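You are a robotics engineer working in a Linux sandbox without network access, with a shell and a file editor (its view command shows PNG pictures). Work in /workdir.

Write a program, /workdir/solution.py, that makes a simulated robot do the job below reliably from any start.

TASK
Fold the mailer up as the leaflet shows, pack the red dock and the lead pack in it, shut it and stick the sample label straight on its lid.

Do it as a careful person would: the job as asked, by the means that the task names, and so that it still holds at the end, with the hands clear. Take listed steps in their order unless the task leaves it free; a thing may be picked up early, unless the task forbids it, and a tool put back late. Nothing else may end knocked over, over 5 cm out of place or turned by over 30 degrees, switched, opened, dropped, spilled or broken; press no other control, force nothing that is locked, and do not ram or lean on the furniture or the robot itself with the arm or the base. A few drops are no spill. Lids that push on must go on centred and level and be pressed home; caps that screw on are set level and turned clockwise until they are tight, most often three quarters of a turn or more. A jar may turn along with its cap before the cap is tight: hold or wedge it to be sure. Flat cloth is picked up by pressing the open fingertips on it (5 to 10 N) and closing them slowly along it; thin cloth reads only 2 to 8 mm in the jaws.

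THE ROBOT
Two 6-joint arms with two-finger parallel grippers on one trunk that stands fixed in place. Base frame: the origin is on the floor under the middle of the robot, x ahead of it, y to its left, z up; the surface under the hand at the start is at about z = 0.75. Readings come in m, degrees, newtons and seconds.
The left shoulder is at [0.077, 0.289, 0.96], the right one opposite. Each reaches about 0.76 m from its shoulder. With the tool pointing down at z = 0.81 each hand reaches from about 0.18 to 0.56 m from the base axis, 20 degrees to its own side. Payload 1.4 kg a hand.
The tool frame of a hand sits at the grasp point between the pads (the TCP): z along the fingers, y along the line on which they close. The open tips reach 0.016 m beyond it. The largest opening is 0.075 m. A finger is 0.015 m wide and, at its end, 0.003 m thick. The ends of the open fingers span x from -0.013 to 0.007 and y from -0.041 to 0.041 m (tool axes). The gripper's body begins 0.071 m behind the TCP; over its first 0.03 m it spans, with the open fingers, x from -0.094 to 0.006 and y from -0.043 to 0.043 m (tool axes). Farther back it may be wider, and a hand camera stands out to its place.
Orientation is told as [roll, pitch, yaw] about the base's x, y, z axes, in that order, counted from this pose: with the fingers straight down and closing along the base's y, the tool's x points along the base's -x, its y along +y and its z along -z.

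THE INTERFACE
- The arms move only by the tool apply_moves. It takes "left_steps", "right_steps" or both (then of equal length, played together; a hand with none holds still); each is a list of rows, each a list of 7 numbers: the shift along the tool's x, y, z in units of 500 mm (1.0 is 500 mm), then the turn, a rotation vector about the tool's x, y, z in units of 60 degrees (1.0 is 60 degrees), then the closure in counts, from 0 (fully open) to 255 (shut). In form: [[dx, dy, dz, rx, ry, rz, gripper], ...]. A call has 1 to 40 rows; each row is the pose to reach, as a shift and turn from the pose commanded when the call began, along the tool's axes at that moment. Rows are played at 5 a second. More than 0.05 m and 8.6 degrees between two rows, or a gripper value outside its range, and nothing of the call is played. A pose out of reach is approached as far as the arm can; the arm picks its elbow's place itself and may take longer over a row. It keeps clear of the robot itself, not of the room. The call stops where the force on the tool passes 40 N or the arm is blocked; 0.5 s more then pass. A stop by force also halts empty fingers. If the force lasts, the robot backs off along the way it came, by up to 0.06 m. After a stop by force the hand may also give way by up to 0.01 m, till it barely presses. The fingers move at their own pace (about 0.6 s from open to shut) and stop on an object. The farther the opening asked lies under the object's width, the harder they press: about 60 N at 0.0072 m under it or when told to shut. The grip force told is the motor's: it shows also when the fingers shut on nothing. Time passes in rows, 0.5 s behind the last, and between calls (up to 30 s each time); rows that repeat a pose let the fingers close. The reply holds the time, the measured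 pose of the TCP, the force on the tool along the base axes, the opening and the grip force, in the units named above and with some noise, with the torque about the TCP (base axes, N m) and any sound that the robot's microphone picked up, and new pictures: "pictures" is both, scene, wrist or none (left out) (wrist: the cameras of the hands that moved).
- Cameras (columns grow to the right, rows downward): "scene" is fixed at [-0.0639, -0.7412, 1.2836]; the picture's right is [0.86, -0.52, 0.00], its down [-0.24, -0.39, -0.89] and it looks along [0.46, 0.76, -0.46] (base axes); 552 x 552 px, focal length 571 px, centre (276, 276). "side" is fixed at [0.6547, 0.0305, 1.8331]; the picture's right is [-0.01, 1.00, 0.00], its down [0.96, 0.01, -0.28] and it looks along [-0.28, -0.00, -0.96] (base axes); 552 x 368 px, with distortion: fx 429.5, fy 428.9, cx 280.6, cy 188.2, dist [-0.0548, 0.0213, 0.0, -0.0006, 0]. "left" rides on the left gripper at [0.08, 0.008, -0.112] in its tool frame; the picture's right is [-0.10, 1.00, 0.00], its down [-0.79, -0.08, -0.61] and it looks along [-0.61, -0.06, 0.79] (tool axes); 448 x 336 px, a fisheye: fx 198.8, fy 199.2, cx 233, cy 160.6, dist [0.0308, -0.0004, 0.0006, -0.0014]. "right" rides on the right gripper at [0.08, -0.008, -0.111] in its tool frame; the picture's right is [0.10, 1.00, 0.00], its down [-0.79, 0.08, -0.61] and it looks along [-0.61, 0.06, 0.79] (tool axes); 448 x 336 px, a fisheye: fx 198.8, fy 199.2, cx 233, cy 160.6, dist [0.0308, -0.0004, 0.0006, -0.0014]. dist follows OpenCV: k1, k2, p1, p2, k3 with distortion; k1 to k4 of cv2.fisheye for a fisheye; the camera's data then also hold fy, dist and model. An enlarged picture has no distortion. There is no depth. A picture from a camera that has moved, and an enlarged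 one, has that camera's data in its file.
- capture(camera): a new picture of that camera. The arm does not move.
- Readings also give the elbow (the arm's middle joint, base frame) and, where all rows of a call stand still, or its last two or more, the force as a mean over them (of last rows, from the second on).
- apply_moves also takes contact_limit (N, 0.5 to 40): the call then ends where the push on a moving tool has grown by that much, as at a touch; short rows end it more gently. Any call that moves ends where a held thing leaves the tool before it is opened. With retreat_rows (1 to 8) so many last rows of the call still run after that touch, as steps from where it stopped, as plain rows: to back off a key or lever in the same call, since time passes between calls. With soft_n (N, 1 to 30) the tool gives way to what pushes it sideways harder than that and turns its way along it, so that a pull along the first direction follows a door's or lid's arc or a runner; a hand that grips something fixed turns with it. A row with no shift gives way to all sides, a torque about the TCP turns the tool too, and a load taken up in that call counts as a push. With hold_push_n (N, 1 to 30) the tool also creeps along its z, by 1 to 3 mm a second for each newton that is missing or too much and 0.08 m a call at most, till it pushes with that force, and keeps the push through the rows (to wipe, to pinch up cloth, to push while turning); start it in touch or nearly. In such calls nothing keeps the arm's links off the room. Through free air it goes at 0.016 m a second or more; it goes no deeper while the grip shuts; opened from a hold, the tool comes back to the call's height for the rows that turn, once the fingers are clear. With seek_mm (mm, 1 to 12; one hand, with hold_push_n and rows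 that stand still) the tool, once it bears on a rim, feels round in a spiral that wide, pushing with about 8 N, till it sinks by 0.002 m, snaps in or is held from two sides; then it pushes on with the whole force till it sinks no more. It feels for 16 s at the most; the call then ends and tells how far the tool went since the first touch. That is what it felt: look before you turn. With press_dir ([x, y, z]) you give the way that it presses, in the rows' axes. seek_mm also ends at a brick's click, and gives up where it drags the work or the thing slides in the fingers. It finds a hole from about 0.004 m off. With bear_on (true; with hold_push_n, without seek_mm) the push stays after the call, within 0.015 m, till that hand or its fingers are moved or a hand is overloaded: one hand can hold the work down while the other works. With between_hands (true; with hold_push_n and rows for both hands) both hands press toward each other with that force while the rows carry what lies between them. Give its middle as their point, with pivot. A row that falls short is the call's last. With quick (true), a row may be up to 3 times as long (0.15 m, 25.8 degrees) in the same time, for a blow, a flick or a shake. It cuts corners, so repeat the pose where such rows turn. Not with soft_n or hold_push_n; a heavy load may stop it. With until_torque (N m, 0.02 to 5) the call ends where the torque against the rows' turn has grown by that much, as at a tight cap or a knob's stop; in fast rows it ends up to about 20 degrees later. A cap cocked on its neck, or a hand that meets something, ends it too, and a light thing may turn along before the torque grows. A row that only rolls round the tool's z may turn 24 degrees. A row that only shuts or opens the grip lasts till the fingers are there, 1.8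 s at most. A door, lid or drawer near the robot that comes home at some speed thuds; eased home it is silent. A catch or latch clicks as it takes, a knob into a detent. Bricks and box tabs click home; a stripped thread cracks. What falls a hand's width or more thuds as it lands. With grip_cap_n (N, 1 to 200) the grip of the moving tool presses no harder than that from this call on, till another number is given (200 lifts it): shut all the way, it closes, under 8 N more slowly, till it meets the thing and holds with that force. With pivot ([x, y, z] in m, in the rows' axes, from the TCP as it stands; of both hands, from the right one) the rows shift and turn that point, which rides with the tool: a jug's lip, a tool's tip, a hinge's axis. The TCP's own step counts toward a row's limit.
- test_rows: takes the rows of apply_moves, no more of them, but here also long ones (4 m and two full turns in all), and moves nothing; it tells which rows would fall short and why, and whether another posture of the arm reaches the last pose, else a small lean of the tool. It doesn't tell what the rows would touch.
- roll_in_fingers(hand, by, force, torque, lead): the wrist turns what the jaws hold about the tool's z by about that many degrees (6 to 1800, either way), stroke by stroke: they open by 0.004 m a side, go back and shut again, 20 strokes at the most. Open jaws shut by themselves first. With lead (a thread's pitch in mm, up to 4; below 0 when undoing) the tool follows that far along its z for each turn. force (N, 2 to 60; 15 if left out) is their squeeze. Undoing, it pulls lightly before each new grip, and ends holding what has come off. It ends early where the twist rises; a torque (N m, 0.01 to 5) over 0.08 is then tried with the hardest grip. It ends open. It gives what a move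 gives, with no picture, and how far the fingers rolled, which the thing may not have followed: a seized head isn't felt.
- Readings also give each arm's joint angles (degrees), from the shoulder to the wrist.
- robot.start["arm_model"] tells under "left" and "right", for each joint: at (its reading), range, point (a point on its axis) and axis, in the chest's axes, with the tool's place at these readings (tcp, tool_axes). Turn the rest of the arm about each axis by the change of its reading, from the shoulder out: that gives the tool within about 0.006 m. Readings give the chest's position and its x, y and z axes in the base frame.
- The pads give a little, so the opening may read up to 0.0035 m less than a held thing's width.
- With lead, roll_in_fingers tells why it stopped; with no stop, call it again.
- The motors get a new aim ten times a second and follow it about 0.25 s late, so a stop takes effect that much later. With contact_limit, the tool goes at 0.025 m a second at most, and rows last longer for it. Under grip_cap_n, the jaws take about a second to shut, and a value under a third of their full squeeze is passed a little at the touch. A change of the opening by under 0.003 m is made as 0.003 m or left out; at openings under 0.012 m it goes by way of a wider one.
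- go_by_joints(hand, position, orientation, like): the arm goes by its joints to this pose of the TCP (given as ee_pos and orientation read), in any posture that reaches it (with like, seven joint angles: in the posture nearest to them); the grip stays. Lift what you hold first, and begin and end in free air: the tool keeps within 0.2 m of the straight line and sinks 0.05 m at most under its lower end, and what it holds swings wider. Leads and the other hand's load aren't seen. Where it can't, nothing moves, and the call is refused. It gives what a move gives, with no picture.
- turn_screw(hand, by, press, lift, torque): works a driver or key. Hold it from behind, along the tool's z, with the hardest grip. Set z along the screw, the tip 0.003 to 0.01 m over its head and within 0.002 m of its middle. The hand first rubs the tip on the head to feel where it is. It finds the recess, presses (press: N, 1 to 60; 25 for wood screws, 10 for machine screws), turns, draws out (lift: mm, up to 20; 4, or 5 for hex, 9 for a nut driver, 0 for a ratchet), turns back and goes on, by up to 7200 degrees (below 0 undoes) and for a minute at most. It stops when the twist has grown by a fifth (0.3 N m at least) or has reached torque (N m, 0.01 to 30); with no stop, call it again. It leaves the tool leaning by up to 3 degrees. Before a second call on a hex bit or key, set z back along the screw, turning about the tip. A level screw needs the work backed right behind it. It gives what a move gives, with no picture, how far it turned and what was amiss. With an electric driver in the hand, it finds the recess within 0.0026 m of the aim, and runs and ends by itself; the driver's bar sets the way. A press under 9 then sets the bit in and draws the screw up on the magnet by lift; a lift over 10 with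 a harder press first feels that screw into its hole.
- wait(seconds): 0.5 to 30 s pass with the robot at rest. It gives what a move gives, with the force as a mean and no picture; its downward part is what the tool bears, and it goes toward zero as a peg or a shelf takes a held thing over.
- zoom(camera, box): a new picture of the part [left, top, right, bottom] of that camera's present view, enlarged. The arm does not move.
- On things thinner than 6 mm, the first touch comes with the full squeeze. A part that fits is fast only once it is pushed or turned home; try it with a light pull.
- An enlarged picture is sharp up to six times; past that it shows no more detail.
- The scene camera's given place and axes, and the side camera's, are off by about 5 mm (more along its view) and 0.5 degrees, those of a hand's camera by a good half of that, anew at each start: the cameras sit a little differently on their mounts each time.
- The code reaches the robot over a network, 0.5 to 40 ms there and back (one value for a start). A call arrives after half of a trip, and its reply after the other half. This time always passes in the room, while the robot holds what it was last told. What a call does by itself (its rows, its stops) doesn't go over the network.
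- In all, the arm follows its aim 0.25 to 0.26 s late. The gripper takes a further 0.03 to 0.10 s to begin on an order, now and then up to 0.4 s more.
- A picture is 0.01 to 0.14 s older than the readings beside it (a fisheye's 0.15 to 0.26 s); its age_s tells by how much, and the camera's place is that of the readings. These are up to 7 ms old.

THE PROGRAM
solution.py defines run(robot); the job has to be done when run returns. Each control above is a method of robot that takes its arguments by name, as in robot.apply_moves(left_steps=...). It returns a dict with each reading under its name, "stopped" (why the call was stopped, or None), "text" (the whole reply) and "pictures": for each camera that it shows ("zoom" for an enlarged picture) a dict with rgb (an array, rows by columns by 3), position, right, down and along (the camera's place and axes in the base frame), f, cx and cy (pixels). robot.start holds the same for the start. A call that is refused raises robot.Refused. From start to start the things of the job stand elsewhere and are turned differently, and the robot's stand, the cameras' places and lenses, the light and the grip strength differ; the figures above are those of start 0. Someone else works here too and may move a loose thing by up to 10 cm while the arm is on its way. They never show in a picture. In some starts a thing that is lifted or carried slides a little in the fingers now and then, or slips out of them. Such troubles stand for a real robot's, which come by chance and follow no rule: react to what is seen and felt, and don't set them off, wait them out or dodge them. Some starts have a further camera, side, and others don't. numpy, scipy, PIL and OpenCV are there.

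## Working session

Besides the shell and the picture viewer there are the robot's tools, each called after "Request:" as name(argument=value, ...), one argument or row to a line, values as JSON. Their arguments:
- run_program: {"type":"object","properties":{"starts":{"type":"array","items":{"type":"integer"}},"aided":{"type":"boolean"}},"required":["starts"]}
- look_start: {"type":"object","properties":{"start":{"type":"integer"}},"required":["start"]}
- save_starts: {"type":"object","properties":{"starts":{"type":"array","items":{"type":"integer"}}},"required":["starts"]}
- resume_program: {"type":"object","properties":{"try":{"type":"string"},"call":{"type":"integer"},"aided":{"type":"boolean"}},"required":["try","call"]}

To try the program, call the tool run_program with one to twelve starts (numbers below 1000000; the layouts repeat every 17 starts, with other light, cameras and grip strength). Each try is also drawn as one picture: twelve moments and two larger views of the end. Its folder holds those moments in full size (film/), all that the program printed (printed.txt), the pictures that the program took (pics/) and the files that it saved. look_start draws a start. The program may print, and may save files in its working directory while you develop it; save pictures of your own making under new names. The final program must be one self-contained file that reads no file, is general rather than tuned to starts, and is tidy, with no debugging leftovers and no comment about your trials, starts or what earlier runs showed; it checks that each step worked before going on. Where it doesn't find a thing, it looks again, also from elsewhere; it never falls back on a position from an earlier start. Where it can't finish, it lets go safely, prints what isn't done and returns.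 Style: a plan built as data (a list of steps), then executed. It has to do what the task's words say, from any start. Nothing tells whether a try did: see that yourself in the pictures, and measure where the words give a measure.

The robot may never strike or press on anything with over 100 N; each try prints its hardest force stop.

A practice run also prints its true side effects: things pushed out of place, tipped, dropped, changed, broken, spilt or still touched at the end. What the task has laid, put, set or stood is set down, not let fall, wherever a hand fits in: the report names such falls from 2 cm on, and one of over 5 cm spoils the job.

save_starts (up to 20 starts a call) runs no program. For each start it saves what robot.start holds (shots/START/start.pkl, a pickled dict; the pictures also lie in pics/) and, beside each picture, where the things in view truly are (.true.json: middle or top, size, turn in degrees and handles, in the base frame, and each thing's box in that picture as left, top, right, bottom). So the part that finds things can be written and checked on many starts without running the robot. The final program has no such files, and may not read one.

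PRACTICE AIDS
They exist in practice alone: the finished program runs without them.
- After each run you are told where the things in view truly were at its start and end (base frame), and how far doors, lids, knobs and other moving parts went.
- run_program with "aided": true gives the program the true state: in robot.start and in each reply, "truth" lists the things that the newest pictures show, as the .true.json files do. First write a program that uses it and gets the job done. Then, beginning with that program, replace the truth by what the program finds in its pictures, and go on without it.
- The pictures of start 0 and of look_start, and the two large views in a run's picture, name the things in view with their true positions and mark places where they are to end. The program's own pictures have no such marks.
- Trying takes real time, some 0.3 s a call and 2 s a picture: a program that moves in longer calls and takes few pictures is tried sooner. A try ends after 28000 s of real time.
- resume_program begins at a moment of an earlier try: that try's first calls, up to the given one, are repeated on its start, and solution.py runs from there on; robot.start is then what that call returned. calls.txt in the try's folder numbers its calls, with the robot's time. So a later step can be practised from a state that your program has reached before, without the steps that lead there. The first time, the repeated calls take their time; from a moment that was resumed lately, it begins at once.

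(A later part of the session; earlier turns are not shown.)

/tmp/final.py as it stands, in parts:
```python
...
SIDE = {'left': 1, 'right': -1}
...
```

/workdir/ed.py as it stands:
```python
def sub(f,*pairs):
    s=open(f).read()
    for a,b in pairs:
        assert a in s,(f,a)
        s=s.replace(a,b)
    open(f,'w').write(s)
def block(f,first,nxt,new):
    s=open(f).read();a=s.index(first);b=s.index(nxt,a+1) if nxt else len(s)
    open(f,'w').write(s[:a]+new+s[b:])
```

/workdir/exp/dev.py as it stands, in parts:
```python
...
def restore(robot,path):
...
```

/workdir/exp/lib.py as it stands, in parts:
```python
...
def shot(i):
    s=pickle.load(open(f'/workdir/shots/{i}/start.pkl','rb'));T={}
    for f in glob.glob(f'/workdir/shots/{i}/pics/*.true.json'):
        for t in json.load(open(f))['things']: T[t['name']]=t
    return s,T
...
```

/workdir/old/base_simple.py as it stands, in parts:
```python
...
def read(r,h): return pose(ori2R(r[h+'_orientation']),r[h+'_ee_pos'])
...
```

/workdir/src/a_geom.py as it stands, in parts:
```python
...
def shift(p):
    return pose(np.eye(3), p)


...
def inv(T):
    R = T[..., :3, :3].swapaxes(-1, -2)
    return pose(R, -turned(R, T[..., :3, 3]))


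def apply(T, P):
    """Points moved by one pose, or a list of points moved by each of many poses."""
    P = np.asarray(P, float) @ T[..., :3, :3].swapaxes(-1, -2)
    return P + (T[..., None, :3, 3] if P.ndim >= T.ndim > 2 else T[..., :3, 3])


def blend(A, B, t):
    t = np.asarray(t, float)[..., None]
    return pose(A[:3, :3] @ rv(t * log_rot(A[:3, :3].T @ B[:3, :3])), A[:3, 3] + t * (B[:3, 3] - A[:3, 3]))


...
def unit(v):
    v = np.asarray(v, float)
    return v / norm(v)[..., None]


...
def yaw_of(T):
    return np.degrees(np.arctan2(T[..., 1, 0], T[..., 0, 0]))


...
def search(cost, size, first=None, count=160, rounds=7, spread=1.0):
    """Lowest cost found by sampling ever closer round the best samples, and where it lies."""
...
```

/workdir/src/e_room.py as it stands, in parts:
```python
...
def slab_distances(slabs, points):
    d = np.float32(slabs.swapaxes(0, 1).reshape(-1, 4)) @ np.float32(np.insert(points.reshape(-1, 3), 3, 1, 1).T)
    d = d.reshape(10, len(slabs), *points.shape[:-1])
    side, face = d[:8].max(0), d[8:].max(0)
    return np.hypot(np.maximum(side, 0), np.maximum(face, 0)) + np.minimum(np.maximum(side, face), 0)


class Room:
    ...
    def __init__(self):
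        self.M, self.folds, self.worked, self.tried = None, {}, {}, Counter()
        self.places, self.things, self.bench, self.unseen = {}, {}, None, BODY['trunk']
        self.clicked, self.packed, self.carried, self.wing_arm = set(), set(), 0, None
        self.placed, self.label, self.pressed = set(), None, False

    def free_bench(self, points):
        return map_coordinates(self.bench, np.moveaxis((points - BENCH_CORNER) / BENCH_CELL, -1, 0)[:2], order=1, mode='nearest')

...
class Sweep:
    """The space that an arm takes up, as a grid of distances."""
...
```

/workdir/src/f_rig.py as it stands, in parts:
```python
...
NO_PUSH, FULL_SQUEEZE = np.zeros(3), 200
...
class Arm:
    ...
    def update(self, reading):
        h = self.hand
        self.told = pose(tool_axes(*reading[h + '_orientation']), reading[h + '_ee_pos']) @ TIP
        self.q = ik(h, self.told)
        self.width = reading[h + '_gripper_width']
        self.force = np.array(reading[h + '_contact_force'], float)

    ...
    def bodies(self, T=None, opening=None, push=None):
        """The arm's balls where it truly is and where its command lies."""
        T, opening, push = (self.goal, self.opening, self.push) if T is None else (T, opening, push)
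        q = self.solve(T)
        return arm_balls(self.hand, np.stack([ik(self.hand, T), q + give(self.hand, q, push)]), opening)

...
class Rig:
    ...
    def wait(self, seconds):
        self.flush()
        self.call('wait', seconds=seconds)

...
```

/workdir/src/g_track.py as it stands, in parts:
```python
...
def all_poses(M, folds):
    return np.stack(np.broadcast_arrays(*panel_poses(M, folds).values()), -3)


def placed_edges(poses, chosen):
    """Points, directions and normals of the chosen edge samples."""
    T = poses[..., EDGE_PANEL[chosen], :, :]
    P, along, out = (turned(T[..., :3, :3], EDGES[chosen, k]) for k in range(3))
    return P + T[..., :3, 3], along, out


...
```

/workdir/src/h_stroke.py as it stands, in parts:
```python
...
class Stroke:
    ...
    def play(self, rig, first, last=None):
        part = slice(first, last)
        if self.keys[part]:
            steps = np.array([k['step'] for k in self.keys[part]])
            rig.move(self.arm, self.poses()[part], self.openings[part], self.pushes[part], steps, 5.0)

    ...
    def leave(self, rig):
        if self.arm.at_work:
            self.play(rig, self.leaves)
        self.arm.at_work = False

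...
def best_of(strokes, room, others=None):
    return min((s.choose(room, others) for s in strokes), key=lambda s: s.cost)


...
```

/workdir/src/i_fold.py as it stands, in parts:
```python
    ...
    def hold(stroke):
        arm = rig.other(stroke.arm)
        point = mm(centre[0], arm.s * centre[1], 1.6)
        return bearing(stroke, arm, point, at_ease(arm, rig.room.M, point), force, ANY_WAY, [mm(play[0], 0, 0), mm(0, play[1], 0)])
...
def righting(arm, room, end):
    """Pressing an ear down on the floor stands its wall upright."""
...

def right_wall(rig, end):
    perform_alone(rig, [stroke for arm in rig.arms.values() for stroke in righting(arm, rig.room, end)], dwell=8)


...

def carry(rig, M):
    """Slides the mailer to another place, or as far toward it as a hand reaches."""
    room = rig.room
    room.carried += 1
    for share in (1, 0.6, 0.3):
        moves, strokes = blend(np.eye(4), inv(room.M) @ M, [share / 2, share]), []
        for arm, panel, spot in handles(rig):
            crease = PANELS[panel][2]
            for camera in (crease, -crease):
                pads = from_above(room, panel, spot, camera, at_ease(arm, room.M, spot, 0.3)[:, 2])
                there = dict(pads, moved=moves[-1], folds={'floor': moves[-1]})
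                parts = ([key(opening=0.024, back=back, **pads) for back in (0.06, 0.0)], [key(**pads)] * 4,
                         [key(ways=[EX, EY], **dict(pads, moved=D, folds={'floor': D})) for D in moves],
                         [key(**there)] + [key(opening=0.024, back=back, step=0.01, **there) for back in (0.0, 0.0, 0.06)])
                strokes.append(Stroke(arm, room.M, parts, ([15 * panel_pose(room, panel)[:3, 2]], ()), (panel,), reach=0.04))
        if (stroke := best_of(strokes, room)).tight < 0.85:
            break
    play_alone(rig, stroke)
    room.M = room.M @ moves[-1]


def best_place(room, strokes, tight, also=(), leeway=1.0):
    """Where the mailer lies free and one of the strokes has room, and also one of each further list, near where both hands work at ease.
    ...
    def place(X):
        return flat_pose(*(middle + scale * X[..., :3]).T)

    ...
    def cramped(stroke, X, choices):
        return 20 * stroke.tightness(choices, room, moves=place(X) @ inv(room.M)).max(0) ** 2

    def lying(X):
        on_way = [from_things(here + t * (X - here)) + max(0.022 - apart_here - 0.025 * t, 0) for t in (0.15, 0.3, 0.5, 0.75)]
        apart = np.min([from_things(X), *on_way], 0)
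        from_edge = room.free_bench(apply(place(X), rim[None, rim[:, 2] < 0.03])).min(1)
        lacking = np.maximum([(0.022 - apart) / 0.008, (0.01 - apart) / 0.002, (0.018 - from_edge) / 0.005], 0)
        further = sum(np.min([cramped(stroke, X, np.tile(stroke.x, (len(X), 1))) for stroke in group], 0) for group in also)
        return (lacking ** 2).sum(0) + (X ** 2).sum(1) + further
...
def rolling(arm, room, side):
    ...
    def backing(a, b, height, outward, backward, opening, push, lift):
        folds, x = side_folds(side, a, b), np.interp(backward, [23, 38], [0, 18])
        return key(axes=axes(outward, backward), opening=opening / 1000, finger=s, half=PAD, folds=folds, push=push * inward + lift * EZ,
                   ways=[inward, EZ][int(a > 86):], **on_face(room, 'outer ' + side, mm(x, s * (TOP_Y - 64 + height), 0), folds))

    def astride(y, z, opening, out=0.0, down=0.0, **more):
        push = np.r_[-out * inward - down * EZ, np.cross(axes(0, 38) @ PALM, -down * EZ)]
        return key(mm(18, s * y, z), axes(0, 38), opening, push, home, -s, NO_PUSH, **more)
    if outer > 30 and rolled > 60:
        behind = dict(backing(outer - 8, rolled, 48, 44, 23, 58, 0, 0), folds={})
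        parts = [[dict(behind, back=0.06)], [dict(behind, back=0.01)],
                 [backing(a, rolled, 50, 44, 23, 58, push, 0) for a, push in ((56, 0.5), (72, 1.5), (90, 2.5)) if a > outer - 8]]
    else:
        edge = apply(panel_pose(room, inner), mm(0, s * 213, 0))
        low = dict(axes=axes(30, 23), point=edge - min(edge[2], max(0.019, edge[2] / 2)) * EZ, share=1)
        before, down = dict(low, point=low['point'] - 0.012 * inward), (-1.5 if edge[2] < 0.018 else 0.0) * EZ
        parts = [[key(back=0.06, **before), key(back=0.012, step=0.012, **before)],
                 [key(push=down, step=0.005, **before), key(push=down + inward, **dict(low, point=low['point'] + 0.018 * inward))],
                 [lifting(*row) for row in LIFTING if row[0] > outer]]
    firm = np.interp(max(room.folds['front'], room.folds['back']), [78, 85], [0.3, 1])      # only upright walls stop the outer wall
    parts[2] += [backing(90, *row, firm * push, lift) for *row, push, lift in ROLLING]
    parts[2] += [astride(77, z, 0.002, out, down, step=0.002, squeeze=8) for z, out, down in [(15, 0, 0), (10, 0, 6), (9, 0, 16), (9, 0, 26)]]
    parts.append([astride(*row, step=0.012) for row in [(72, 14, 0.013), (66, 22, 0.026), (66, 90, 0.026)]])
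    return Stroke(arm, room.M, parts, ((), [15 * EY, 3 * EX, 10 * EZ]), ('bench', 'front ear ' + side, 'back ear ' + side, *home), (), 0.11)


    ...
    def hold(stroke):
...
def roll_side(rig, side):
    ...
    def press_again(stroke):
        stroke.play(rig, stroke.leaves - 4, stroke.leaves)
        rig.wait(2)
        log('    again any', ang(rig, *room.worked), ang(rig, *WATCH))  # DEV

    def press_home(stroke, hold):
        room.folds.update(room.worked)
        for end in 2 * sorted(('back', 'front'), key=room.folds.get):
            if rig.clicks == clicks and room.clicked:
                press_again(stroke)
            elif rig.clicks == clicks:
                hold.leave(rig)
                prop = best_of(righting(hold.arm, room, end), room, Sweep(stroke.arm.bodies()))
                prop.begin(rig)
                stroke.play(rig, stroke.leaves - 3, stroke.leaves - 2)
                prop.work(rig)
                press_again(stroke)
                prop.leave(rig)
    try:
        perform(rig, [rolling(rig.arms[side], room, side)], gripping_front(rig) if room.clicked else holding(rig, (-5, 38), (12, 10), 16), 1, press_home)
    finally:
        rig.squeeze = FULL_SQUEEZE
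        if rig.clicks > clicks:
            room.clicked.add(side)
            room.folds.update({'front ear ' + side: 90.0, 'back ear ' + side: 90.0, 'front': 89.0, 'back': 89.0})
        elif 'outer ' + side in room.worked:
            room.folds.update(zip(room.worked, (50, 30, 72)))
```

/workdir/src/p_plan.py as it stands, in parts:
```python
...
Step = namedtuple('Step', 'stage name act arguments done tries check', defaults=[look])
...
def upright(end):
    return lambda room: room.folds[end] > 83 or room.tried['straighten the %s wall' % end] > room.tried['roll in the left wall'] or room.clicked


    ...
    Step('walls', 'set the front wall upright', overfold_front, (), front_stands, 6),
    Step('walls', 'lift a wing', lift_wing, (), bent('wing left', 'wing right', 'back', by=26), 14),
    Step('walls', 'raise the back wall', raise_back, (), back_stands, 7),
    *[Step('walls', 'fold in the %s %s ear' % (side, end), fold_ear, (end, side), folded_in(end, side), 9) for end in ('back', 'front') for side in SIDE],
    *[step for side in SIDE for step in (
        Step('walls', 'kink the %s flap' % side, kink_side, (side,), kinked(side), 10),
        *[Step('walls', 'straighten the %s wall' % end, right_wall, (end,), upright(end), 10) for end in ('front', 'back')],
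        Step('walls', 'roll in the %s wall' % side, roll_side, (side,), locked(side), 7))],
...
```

```bash
cd /workdir && cat > exp/t_place.py <<'EOF'
exec(open('/workdir/exp/lib.py').read())
class R: start=shot(3)[0];Refused=Exception
log=lambda *a:None
def perform(rig,strokes,*a,**k):
    out=[];t=time.process_time()
    for i in range(5):
        M,low,stay=best_place(rig.room,strokes,best_of(strokes,rig.room).tight);out.append('%.1f(%d %d %d)'%(low,*(M[:2,3]*1e3),yaw_of(M)))
    print(*out,'t %.1f'%((time.process_time()-t)/5))
for st,f,a in [('100_start121@175',fold_ear,('back','left')),('100_start113@320',roll_side,('left',)),('100_start113@218',fold_ear,('front','left')),('098_start94@%s'%re.findall(r'== @(\d+)',open('runs/098_start94/log.txt').read().split('## roll in')[0])[-1],roll_side,('left',)),('100_start107@327',roll_side,('left',))]:
    rig,_=restore(R,st);f(rig,*a)
EOF
python3 exp/t_place.py; PYTHONPATH=. python3 - <<'EOF'
from ed import *
block('src/i_fold.py',"    first, found = search(lying, 3","    log('   place'",'''
    def improved(stroke, x):
        """Searches the place alone, the stroke's free turns alone, and then both."""
        for free, spread in ((np.arange(len(x)) < 3, 1.5), (np.arange(len(x)) >= 3, 0.9), (1, 0.4)):
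            def cost(changes):
                X = x + free * changes
                return lying(X[:, :3]) + cramped(stroke, X, X[:, 3:]) + 10 * X[:, 3:] ** 2 @ stroke.price
            lowest, change = search(cost, len(x), count=18, rounds=3, spread=spread)
            x = x + free * change
        return lowest, stroke, x
    first = search(lying, 3, here / 2, count=20, rounds=4, spread=1.5)[1]
    found = [(0, stroke, np.r_[first, stroke.x / 2]) for stroke in strokes]
    for enough in (5, 8, 14, np.inf):
        found = sorted((improved(stroke, x) for _, stroke, x in found), key=lambda result: result[0])[:2]
        lowest, _, x = found[0]
        if lowest < enough:
            break
''')
EOF
python3 exp/t_place.py
```

```text
26.1(387 -23 -2) 21.2(341 -92 -9) 24.3(346 -83 -5) 17.6(399 -69 -3) 36.2(355 -36 -11) t 1.5
54.0(362 -57 0) 36.0(388 -58 14) 34.9(382 -62 7) 30.0(380 -57 11) 24.1(382 -61 21) t 0.8
15.3(378 -51 0) 23.9(358 -55 -7) 15.4(358 -48 -4) 11.5(388 -52 -3) 15.3(348 -44 -3) t 1.5
10.2(398 36 -20) 10.6(382 45 -23) 57.0(396 36 -15) 19.1(411 37 14) 19.1(411 42 12) t 0.7
22.4(404 131 -12) 17.6(404 153 -13) 13.9(410 123 -11) 15.1(418 158 -13) 23.4(429 188 0) t 0.7
7.5(348 -75 -11) 7.8(367 -76 -4) 8.1(380 -97 0) 9.4(405 -120 6) 6.1(359 -88 -6) t 2.8
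19.4(469 -83 16) 21.8(475 -82 18) 23.2(481 -78 24) 19.9(455 -71 22) 21.1(474 -84 19) t 2.4
9.3(374 -59 -6) 11.1(393 -64 -2) 9.5(444 -59 8) 9.6(341 -51 -12) 10.3(404 -59 3) t 3.3
10.9(450 21 14) 11.4(432 29 15) 8.6(449 46 -12) 9.1(392 33 -19) 10.8(430 30 11) t 2.1
11.7(410 133 -10) 12.6(409 139 -10) 12.1(413 131 -11) 11.6(408 132 -10) 11.5(408 134 -10) t 2.0
```

```bash
cd /workdir && PYTHONPATH=. python3 - <<'EOF'
from ed import *
sub('src/i_fold.py',
("room.free_bench(apply(place(X), rim[None, rim[:, 2] < 0.03])).min(1)","(room.free_bench(apply(place(X), rim[None])) + 0.3 * rim[:, 2]).min(1)"),
('''def carry(rig, M):''','''def freeing(room):
    """The first move of a mailer whose edge may lie under the tray: straight away from it, or the tray would swing along."""
    rim = placed_edges(all_poses(room.M, room.folds), slice(None))[0]
    if 'tray' not in room.things or (apart := slab_distances(room.things['tray'][None], rim)[0]).min() > 0.006:
        return []
    return [shift(0.018 * unit((rim[apart.argmin()] - room.places['tray'][:3, 3]) * [1, 1, 0]) @ room.M[:3, :3])]


def carry(rig, M):'''),
("""    room.carried += 1
    for share in (1, 0.6, 0.3):
        moves, strokes = blend(np.eye(4), inv(room.M) @ M, [share / 2, share]), []
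""","""    room.carried, room.righted, first = room.carried + 1, Counter(), freeing(room)
    for share in (1, 0.6, 0.3):
        moves, strokes = [*first, *blend(first[0] if first else np.eye(4), inv(room.M) @ M, [share / 2, share])], []
"""),
("""for stroke in righting(arm, rig.room, end)], dwell=8)
""","""for stroke in righting(arm, rig.room, end)], dwell=8)
"""),
("""def right_wall(rig, end):
""","""def right_wall(rig, end):
    rig.room.righted[end] += 1
"""),
("""                 [backing(a, rolled, 50, 44, 23, 58, push, 0) for a, push in ((56, 0.5), (72, 1.5), (90, 2.5)) if a > outer - 8]]""",
"""                 [dict(backing(a, rolled, 50, 44, 23, 58, push, 0), ways=inward[None])
                  for a, push in ((56, 0.7), (70, 1.5), (82, 2), (88, 2.2), (88, 2.2)) if a > min(outer, 90) - 8]]"""),
("[78, 85], [0.3, 1])","[79, 87], [0.3, 1])"),
("""        rig.wait(2)
        log('    again any'""","""        rig.wait(2)
        log('    again any'"""),
("""            elif rig.clicks == clicks:
                hold.leave(rig)
                prop = best_of(righting(hold.arm, room, end), room, Sweep(stroke.arm.bodies()))
""","""            elif rig.clicks == clicks:
                prop = best_of(righting(hold.arm, room, end), room, Sweep(stroke.bodies()[:, stroke.leaves - 4:stroke.leaves]))
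                stroke.play(rig, stroke.leaves - 2, stroke.leaves - 1)
                hold.leave(rig)
"""),
("""        rig.squeeze = FULL_SQUEEZE
        if rig.clicks > clicks:""","""        rig.squeeze = FULL_SQUEEZE
        if rig.clicks > clicks:"""),
("""            room.folds.update(zip(room.worked, (50, 30, 72)))""","""            room.folds.update(zip(room.worked, (50, 30, 72)))
            room.righted.clear()"""))
sub('src/e_room.py',("self.M, self.folds, self.worked, self.tried = None, {}, {}, Counter()","self.M, self.folds, self.worked, self.tried, self.righted = None, {}, {}, Counter(), Counter()"))
sub('src/p_plan.py',
("""    return lambda room: room.folds[end] > 83 or room.tried['straighten the %s wall' % end] > room.tried['roll in the left wall'] or room.clicked""",
'''    """Less is asked of a wall after each time that it was straightened."""
    return lambda room: room.folds[end] > (85, 77, 0)[room.righted[end]] or room.clicked'''),
("'back', by=26), 14)","'back', by=31), 14)"),
("""    *[step for side in SIDE for step in (
        Step('walls', 'kink""","""    *[step for side in ('right', 'left') for step in (
        Step('walls', 'kink"""),
("upright(end), 10)","upright(end), 20)"))
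EOF
grep -n "room.worked\b" src/g_track.py; sed -n '/^def look(/,/^def hand_error/p' src/g_track.py; grep -h "mailer is not as it was" -B3 runs/100_*/log.txt runs/098_*/log.txt | grep -v "^--" | cut -c1-100 | grep "near\|##"
```

```text
253:    worked = [name for name in loose if name in room.worked or 'ear' in name and PANELS[name][0] in room.worked and abs(room.folds[name]) < 45]
288:                room.M, room.worked = M, {}
def look(rig):
    """Sees where the mailer lies and how it is folded; in doubt, with a wider search and from elsewhere."""
    room, results = rig.room, []
    for swing in (0, 20, -20, 0):
        clues = watch(rig, swing)
        dump(rig, 'look', clues)  # DEV
        for result in readings(room, clues):
            results.append(result)
            M, folds, sure = max(results, key=lambda result: result[2])
            if sure > max(0.5 - 0.025 * len(results), 0.33):
                room.M, room.worked = M, {}
                room.folds.update(folds, **hidden_folds(folds))
                report(rig, sure, len(results))  # DEV
                return
        if room.folds['back'] > 45 and (tipped := tipped_reading(room, clues))[2] > max(sure + 0.1, 0.35):
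            room.M, room.folds, results = *tipped[:2], []
            log('TIPPED', round(tipped[2], 2))  # DEV
            with contextlib.suppress(Trouble):
                tip_back(rig)
    raise Trouble('the mailer cannot be made out')


def hand_error(rig, arm, least=0.2):
   near 0.06 [0.9 0.1 0.8] [ 0.1  0.  -0.1]
   near 0.2 [ -4.8 -13.3   0.5] [ 0.8  1.5 -2.6]
## bend the tuck
   near 0.18 [-1.4  1.3  2. ] [ 0.4 -0.9  0.4]
## bend the tuck
   near 0.18 [-1.9  1.7  2.5] [ 0.6 -0.9  0.6]
## bend the tuck
   near 0.18 [-2.3 -0.8  3.4] [-0.4 -0.9 -0.2]
   near 0.19 [-4.2  2.5 -1.3] [ 1.  -0.4  1.1]
```

```bash
cd /workdir && python3 - <<'EOF'
import glob,re,collections,numpy as np
D=collections.defaultdict(list)
for f in glob.glob('runs/098*/log.txt')+glob.glob('runs/100*/log.txt'):
    for sec in re.split(r'^## ',open(f).read(),flags=re.M)[1:]:
        if '   place' in sec and sec.count('plan')>1: continue
        name=re.sub('left |right ','',sec.split('\n')[0])
        for k,m in enumerate(re.findall(r'near (\S+)',sec)): D[name+'+'*(k>0)].append(float(m))
for k,v in D.items(): print(k,len(v),np.sort(v)[:6],np.median(v))
EOF
```

```text
raise the front wall 62 [0.34 0.37 0.41 0.45 0.45 0.45] 0.53
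set the front wall upright 27 [0.21 0.22 0.22 0.27 0.29 0.3 ] 0.42
lift a wing 60 [0.23 0.39 0.39 0.39 0.4  0.41] 0.525
raise the back wall 24 [0.24 0.33 0.33 0.33 0.35 0.35] 0.47
fold in the back ear 52 [0.51 0.52 0.52 0.54 0.55 0.57] 0.64
fold in the front ear 57 [0.57 0.63 0.63 0.64 0.65 0.65] 0.72
kink the flap 63 [0.6  0.6  0.61 0.62 0.63 0.63] 0.7
straighten the front wall 28 [0.64 0.65 0.66 0.66 0.66 0.67] 0.7
straighten the back wall 43 [0.48 0.59 0.61 0.62 0.63 0.64] 0.69
roll in the wall 58 [0.4  0.47 0.52 0.55 0.57 0.61] 0.72
roll in the wall+ 47 [0.22 0.28 0.41 0.52 0.54 0.55] 0.62
bend the tuck 40 [0.18 0.18 0.18 0.2  0.22 0.25] 0.63
bend the wing 22 [0.58 0.67 0.67 0.69 0.69 0.7 ] 0.72
crease the wing 64 [0.66 0.67 0.7  0.71 0.71 0.71] 0.82
place the mailer for packing 4 [0.68 0.72 0.75 0.81] 0.735
pack the pack 25 [0.2  0.21 0.74 0.76 0.76 0.77] 0.8
pack the dock 22 [0.06 0.7  0.71 0.71 0.72 0.72] 0.745
stand the lid up 21 [0.64 0.66 0.7  0.7  0.71 0.72] 0.75
shut the lid 37 [0.48 0.5  0.58 0.58 0.6  0.61] 0.67
stick the label on 21 [0.57 0.62 0.62 0.63 0.64 0.68] 0.69
stick the label on+ 19 [0.46 0.58 0.6  0.61 0.62 0.62] 0.68
press the label down 19 [0.53 0.58 0.61 0.64 0.66 0.66] 0.68
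place the mailer for the label 9 [0.58 0.6  0.61 0.62 0.67 0.68] 0.67
```

```bash
cd /workdir && ls && wc -l src/*.py && cat src/p_plan.py
```

```text
__pycache__
dr.sh
dry.py
ears.py
ed.py
ends.py
exp
film.py
final.py
last.sh
lids.py
mk.sh
mont.py
old
pic.py
pics
rolls.py
runs
shots
solution.py
src
st.py
start0
sum.sh
unused.py
v
   129 src/a_geom.py
   107 src/b_kin.py
    78 src/c_cam.py
   136 src/d_blank.py
    90 src/e_room.py
   287 src/f_rig.py
   107 src/g_acalib.py
   312 src/g_track.py
   210 src/g_zsurvey.py
   185 src/h_stroke.py
   509 src/i_fold.py
   113 src/j_lid.py
   134 src/k_pack.py
   198 src/l_label.py
   136 src/p_plan.py
  2731 total


# ---------------------------------------------------------------- the plan
# A step is tried till what its check has seen shows it done. Within a stage, a step that has come undone is done again.
Step = namedtuple('Step', 'stage name act arguments done tries check', defaults=[look])


def bent(*names, by):
    return lambda room: max(room.folds[name] for name in names) > by


def ears_begun(room, end):
    return max(room.folds[end + ' ear ' + side] for side in SIDE) > 25


def front_stands(room):
    return room.folds['front'] > (68 if room.folds['back'] > 20 else 78) or ears_begun(room, 'front')


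def back_stands(room):
    return room.folds['back'] > 66 or ears_begun(room, 'back')


def folded_in(end, side):
    """An ear that stands out over its flap holds it down, unless the walls can still give way."""
    def done(room):
        least = 83 if room.clicked and room.tried['fold in the %s %s ear' % (side, end)] < 5 else 76
        return room.folds['%s ear %s' % (end, side)] > (least if room.folds['outer ' + side] < 20 else 60)
    return done


def kinked(side):
    return lambda room: room.folds['top ' + side] + room.folds['inner ' + side] > 14


def upright(end):
    """Less is asked of a wall after each time that it was straightened."""
    return lambda room: room.folds[end] > (85, 77, 0)[room.righted[end]] or room.clicked


def locked(side):
    return lambda room: side in room.clicked


def placed(purpose):
    return lambda room: purpose.__name__ in room.placed or room.carried >= 3


def packed(name):
    return lambda room: name in room.packed


PLAN = [
    Step('setup', 'find the blank', calibrate, (), lambda room: room.M is not None, 3, survey),
    Step('walls', 'raise the front wall', raise_front, (), bent('front', by=35), 14),
    Step('walls', 'set the front wall upright', overfold_front, (), front_stands, 6),
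    Step('walls', 'lift a wing', lift_wing, (), bent('wing left', 'wing right', 'back', by=31), 14),
    Step('walls', 'raise the back wall', raise_back, (), back_stands, 7),
    *[Step('walls', 'fold in the %s %s ear' % (side, end), fold_ear, (end, side), folded_in(end, side), 9) for end in ('back', 'front') for side in SIDE],
    *[step for side in ('right', 'left') for step in (
        Step('walls', 'kink the %s flap' % side, kink_side, (side,), kinked(side), 10),
        *[Step('walls', 'straighten the %s wall' % end, right_wall, (end,), upright(end), 20) for end in ('front', 'back')],
        Step('walls', 'roll in the %s wall' % side, roll_side, (side,), locked(side), 7))],
    Step('flaps', 'bend the tuck', bend_tuck, (), bent('tuck', by=50), 4),
    *[step for side in SIDE for step in (
        Step('flaps', 'bend the %s wing' % side, bend_wing, (side,), bent('wing ' + side, by=30), 4),
        Step('flaps', 'crease the %s wing' % side, crease_wing, (side,), bent('wing ' + side, by=84), 4))],
    Step('placing', 'place the mailer for packing', place_mailer, (to_pack,), placed(to_pack), 3),
    *[Step('packing', 'pack the ' + name, pack, (name,), packed(name), 6, look_inside) for name in LOADS],
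    Step('placing anew', 'place the mailer for the label', place_mailer, (to_finish,), placed(to_finish), 3),
    Step('lid', 'stand the lid up', stand_lid, (), bent('lid', by=-8), 3),
    Step('lid', 'shut the lid', shut_lid, (), bent('lid', by=84), 3, look_at_lid),
    Step('label', 'stick the label on', stick_label, (), lambda room: room.label is not None, 4, look_at_label),
    Step('label', 'press the label down', press_label, (), lambda room: room.pressed and room.folds['lid'] > 86, 3, look_at_label),
]


def let_go(rig):
    """Draws both hands back from whatever they work on."""
    for arm in rig.arms.values():
        if arm.at_work:
            with contextlib.suppress(Trouble):
                draw_back(rig, arm)


def attempt(rig, step):
    """One try at a step, and its check. Moving the mailer to make room for it does not count as a try."""
    room, carried = rig.room, rig.room.carried
    if room.tried[step.name] >= step.tries:
        raise Trouble('no try to %s worked' % step.name)
    STEP[0] = step.name; log('##', step.name)  # DEV
    try:
        step.act(rig, *step.arguments)
    except Trouble as trouble:
        print('While trying to %s: %s.' % (step.name, trouble))
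        log('TROUBLE', trouble)  # DEV
        let_go(rig)
    room.tried[step.name] += room.carried <= carried
    step.check(rig)
    if room.carried > carried and len(room.clicked) < 2:
        survey(rig)


def execute(rig, plan):
    """Works through the plan stage by stage, and tells what is left undone."""
    for stage in dict.fromkeys(step.stage for step in plan):
        rig.room.carried = 0
        while step := next((step for step in plan if step.stage == stage and not step.done(rig.room)), None):
            try:
                attempt(rig, step)
            except Trouble as trouble:
                log('GIVEN UP', trouble)  # DEV
                return print('Stopped: %s. Not done: %s.' % (trouble, ', '.join(later.name for later in plan[plan.index(step):])))


def clear_hands(rig):
    """Puts down what a hand still holds, and takes both hands away."""
    let_go(rig)
    for arm in rig.arms.values():
        with contextlib.suppress(Trouble):
            if carrier(rig, 'label') is arm:
                return_label(rig, arm)
            elif arm.load:
                set_down(rig, putting_aside(arm, rig.room).choose(rig.room))
    for arm in rig.arms.values():
        with contextlib.suppress(Trouble):
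            rig.travel(arm, home_pose(arm))
            rig.flush()


def run(robot):
    rig = Rig(robot)
    try:
        execute(rig, PLAN)
    finally:
        clear_hands(rig)
```

```bash
cd /workdir && cat src/h_stroke.py
```

```text
# ---------------------------------------------------------------- strokes
PAD, TIPS = mm(5.5, 0, 0), mm(5.5, 2.5, 0)       # half the size of a pad's end and of the shut fingertips


def key(point, axes, opening=SHUT, push=NO_PUSH, folds=None, finger=0, half=TIPS, toward=-EZ, against=None, share=0.0,
        back=0.0, moved=np.eye(4), step=0.008, ways=(), feel=(), squeeze=None):
    """One moment of a stroke: the hand, turned like axes, has its fingertips at point.

    finger (1 or -1) means the inner end of one finger instead. Of a patch of that half size, the corner is meant that
    leads toward; against is a panel's slab that the fingers must stay behind. share blends the stroke's first and
    last free turn, back draws the hand back along its fingers, and moved then carries the whole pose along.
    step is how far a row goes on the way there; ways are the directions in which the work holds the hand back,
    and feel those in which a touch tells where the work truly is."""
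    return dict(point=np.array(point, float), axes=axes, opening=opening, push=wrench(push), folds=folds or {},
                finger=finger, half=half, toward=toward, against=against, share=share, back=back, moved=moved, step=step, squeeze=squeeze,
                ways=np.reshape(ways, (-1, 3)), feel=np.reshape(feel, (-1, 3)))


def overlap(k, R, p):
    """How far the fingers reach through the panel that they push."""
    balls = np.concatenate([(FINGER + [0, k['opening'] / 2, 0, 0]) * [1, s, 1, 1] for s in (1, -1) if s * k['finger'] >= 0])
    centres = apply(pose(R, p), balls[:, :3])
    beside = np.maximum((centres @ k['against'][:8, :3].T + k['against'][:8, 3]).max(-1) - 0.003, 0)
    return np.maximum(((centres - k['point']) @ k['toward'] + balls[:, 3] - 0.001 - 3 * beside).max(-1), 0)


class Stroke:
    """A hand's way, told in the frame of the work, with some freedom in how the hand is turned.

    It comes through free air, meets the work, works and leaves: four lists of keys.
    freedom holds rotation vectors (degrees) for its beginning and its end; slide holds shifts of the whole way.
    sure is how well the hand's own picture must show the mailer where it is expected.
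    A kind of stroke that has been tried again and again gives way to other kinds."""

    def __init__(self, arm, frame, parts, freedom, touching, slide=(), reach=0.03, sure=0.2):
        self.arm, self.frame, self.keys, self.touching, self.reach = arm, frame, sum(parts, []), touching, reach
        self.meets, self.works, self.leaves, _ = np.cumsum([len(part) for part in parts])
        self.freedom = [np.radians(np.reshape(f, (-1, 3))) for f in freedom]
        self.slide = np.reshape(slide, (-1, 3))
        self.size = sum(map(len, self.freedom)) + len(self.slide)
        self.x, self.price, self.kind, self.sure = np.zeros(self.size), np.full(self.size, 0.03), None, sure
        self.openings = np.array([k['opening'] for k in self.keys])

    @property
    def pushes(self):
        return np.array([k['push'] for k in self.keys]) @ np.kron(np.eye(2), self.frame[:3, :3].T)

    def poses(self, X=None):
        if X is None:
            return self.poses(self.x[None])[:, 0]
        first, change, slide = np.split(2 * np.tanh(X / 2), np.cumsum([len(f) for f in self.freedom]), 1)
        first, poses = rv(first @ self.freedom[0]), []
        for k in self.keys:
            R = (rv(k['share'] * change @ self.freedom[1]) @ first if k['share'] else first) @ k['axes']
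            corner = k['finger'] * k['opening'] / 2 * EY + k['half'] * np.tanh(8 * k['toward'] @ R)
            p = k['point'] + slide @ self.slide - turned(R, corner)
            if k['against'] is not None:
                p = p - overlap(k, R, p)[:, None] * k['toward']
            poses.append(self.frame @ k['moved'] @ pose(R, p - k['back'] * R[..., 2]))
        return np.array(poses)

    def play(self, rig, first, last=None):
        part = slice(first, last)
        if self.keys[part]:
            steps = np.array([k['step'] for k in self.keys[part]])
            rig.move(self.arm, self.poses()[part], self.openings[part], self.pushes[part], steps, 5.0)

    def come(self, rig):
        rig.travel(self.arm, self.poses()[0], self.openings[0])
        self.arm.at_work = True
        self.play(rig, 1, self.meets)

    def sight(self, rig):
        """Corrects the way by what the hand's own camera sees of the mailer."""
        rig.calm(self.arm)
        self.frame = inv(hand_error(rig, self.arm, self.sure)) @ self.frame
        self.play(rig, self.meets - 1, self.meets)
        rig.settle(self.arm, 0.0025, 2)

    def meet(self, rig):
        arm = self.arm
        for n in range(self.meets, self.works):
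            self.play(rig, n, n + 1)
            feel = self.keys[n]['feel'] @ self.frame[:3, :3].T
            for _ in range(3 * len(feel)):
                rig.flush()
                short = np.clip(feel @ (arm.pose - arm.goal)[:3, 3], -0.005, 0.005)
                self.frame = shift(short @ feel) @ self.frame
                log('    feel', (short * 1e3).round(1))  # DEV
                if short.min() > -0.001 or len(feel) > 1:
                    break
                self.play(rig, n, n + 1)

    def begin(self, rig):
        if self.tight > 0.9:
            why(self, rig.room)  # DEV
            raise NoRoom('there is no room for the %s hand' % self.arm.hand)
        self.come(rig)
        self.sight(rig)
        self.meet(rig)

    def work(self, rig):
        """Plays key by key, pushing on harder where the hand is held back. False if the hand lost its way."""
        arm, poses, extra = self.arm, self.poses(), np.zeros(3)
        for n in range(self.works, self.leaves):
            k = self.keys[n]
            ways = k['ways'] @ self.frame[:3, :3].T
            extra, rig.squeeze = ways @ extra @ ways, k['squeeze'] or rig.squeeze
            for _ in range(3 if n == self.leaves - 1 else 1):
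                rig.move(arm, poses[n], k['opening'], self.pushes[n] + wrench(extra), k['step'], 5.0)
                rig.flush()
                miss = (arm.goal - arm.pose)[:3, 3]
                log('    ', n, '@%d' % rig.robot.n, (miss @ self.frame[:3, :3] * 1e3).round(), (ways @ extra).round(1), ang(rig, *k['folds']), [round(a) for a in k['folds'].values() if np.ndim(a) == 0], ang(rig, *WATCH), 'w', round(arm.width * 1e3), round(k['opening'] * 1e3))  # DEV
                snap(rig)  # DEV
                if norm(miss) > 0.025:
                    return False
                leads = give(arm.hand, arm.aim, ways)
                extra = np.clip(ways @ extra + 0.8 * np.linalg.solve(leads * STIFFNESS @ leads.T, ways @ miss), -5, 5) @ ways
                if norm(ways @ miss) < 0.003:
                    break
        return True

    def leave(self, rig):
        if self.arm.at_work:
            self.play(rig, self.leaves)
        self.arm.at_work = False

    def bodies(self):
        return self.arm.bodies(self.poses(), self.openings, self.pushes)

    def tightness(self, X, room, others=None, weight=1.0, moves=None):
        """How tight the way is at each key: 0 with room to spare, 1 at a touch or a joint's stop."""
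        arm, tight = self.arm, []
        for n, (k, T, push) in enumerate(zip(self.keys, self.poses(X), self.pushes)):
            q = ik(arm.hand, T if moves is None else moves @ T)
            balls, led = arm_balls(arm.hand, q, k['opening']), q - arm.offset + give(arm.hand, q, push)
            touching = self.touching if self.meets <= n < len(self.keys) - 1 else ()
            leading = arm_balls(arm.hand, led, k['opening'])
            parts = [room.crowding(balls, k['folds'], touching, self.reach, moves), strain(q - arm.offset), strain(led), near_trunk(leading)]
            if k['against'] is None:
                parts.append(1 - T[:, :3, 2] @ (self.frame @ k['moved'])[:3, :3] @ k['toward'] / 0.15)
            if others is not None:
                parts += [weight * others.crowding(balls), weight * others.crowding(leading)]
            tight.append(np.max(parts, 0))
        return np.array(tight)

    def choose(self, room, others=None, weight=1.0, spread=1.0):
        """Picks the free turns that leave the most room; others is the other arm's sweep."""
        def cost(X):
            tight = self.tightness(X, room, others, weight) ** 2
            return tight.max(0) + 0.3 * tight.mean(0) + X ** 2 @ self.price
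        self.cost, self.x = search(cost, self.size, self.x, count=40, rounds=5, spread=spread)
        self.cost += np.clip(0.25 * (room.tried[self.kind] - 1), 0, 0.5) + 0.01 * room.tried[self.kind]
        self.tight = self.tightness(self.x[None], room, others).max()
        return self


def best_of(strokes, room, others=None):
    return min((s.choose(room, others) for s in strokes), key=lambda s: s.cost)


def plan_pair(room, strokes, holds):
    """The best stroke of one hand together with a hold of the other."""
    pairs, strokes = [], sorted((s.choose(room) for s in strokes), key=lambda s: s.cost)
    for attempt in range(4):
        for stroke in map(copy.copy, strokes):
            if pairs and stroke.cost > pairs[0][0] - 0.05:
                break
            hold = holds(stroke)
            if attempt % 2:
                stroke.choose(room, Sweep(hold.choose(room).bodies()), 0.2)
            for weight in (0.3, 1.0):
                hold.choose(room, Sweep(stroke.bodies()), weight, 0.8)
                stroke.choose(room, Sweep(hold.bodies()), weight, 0.7)
                if hold.tight < 0.3:
                    break
            hold.tight = hold.tightness(hold.x[None], room, Sweep(stroke.bodies())).max()
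            pairs = sorted(pairs + [(stroke.cost + hold.cost, stroke, hold)], key=lambda pair: pair[0])
        _, stroke, hold = pairs[0]
        if not 0.5 + 0.1 * attempt < max(stroke.tight, hold.tight) < 2.5 - 0.5 * attempt:
            break
    log('   plan', stroke.arm.hand, attempt, round(stroke.tight, 2), stroke.x.round(1), round(hold.tight, 2), hold.x.round(1))  # DEV
    return stroke, hold
```

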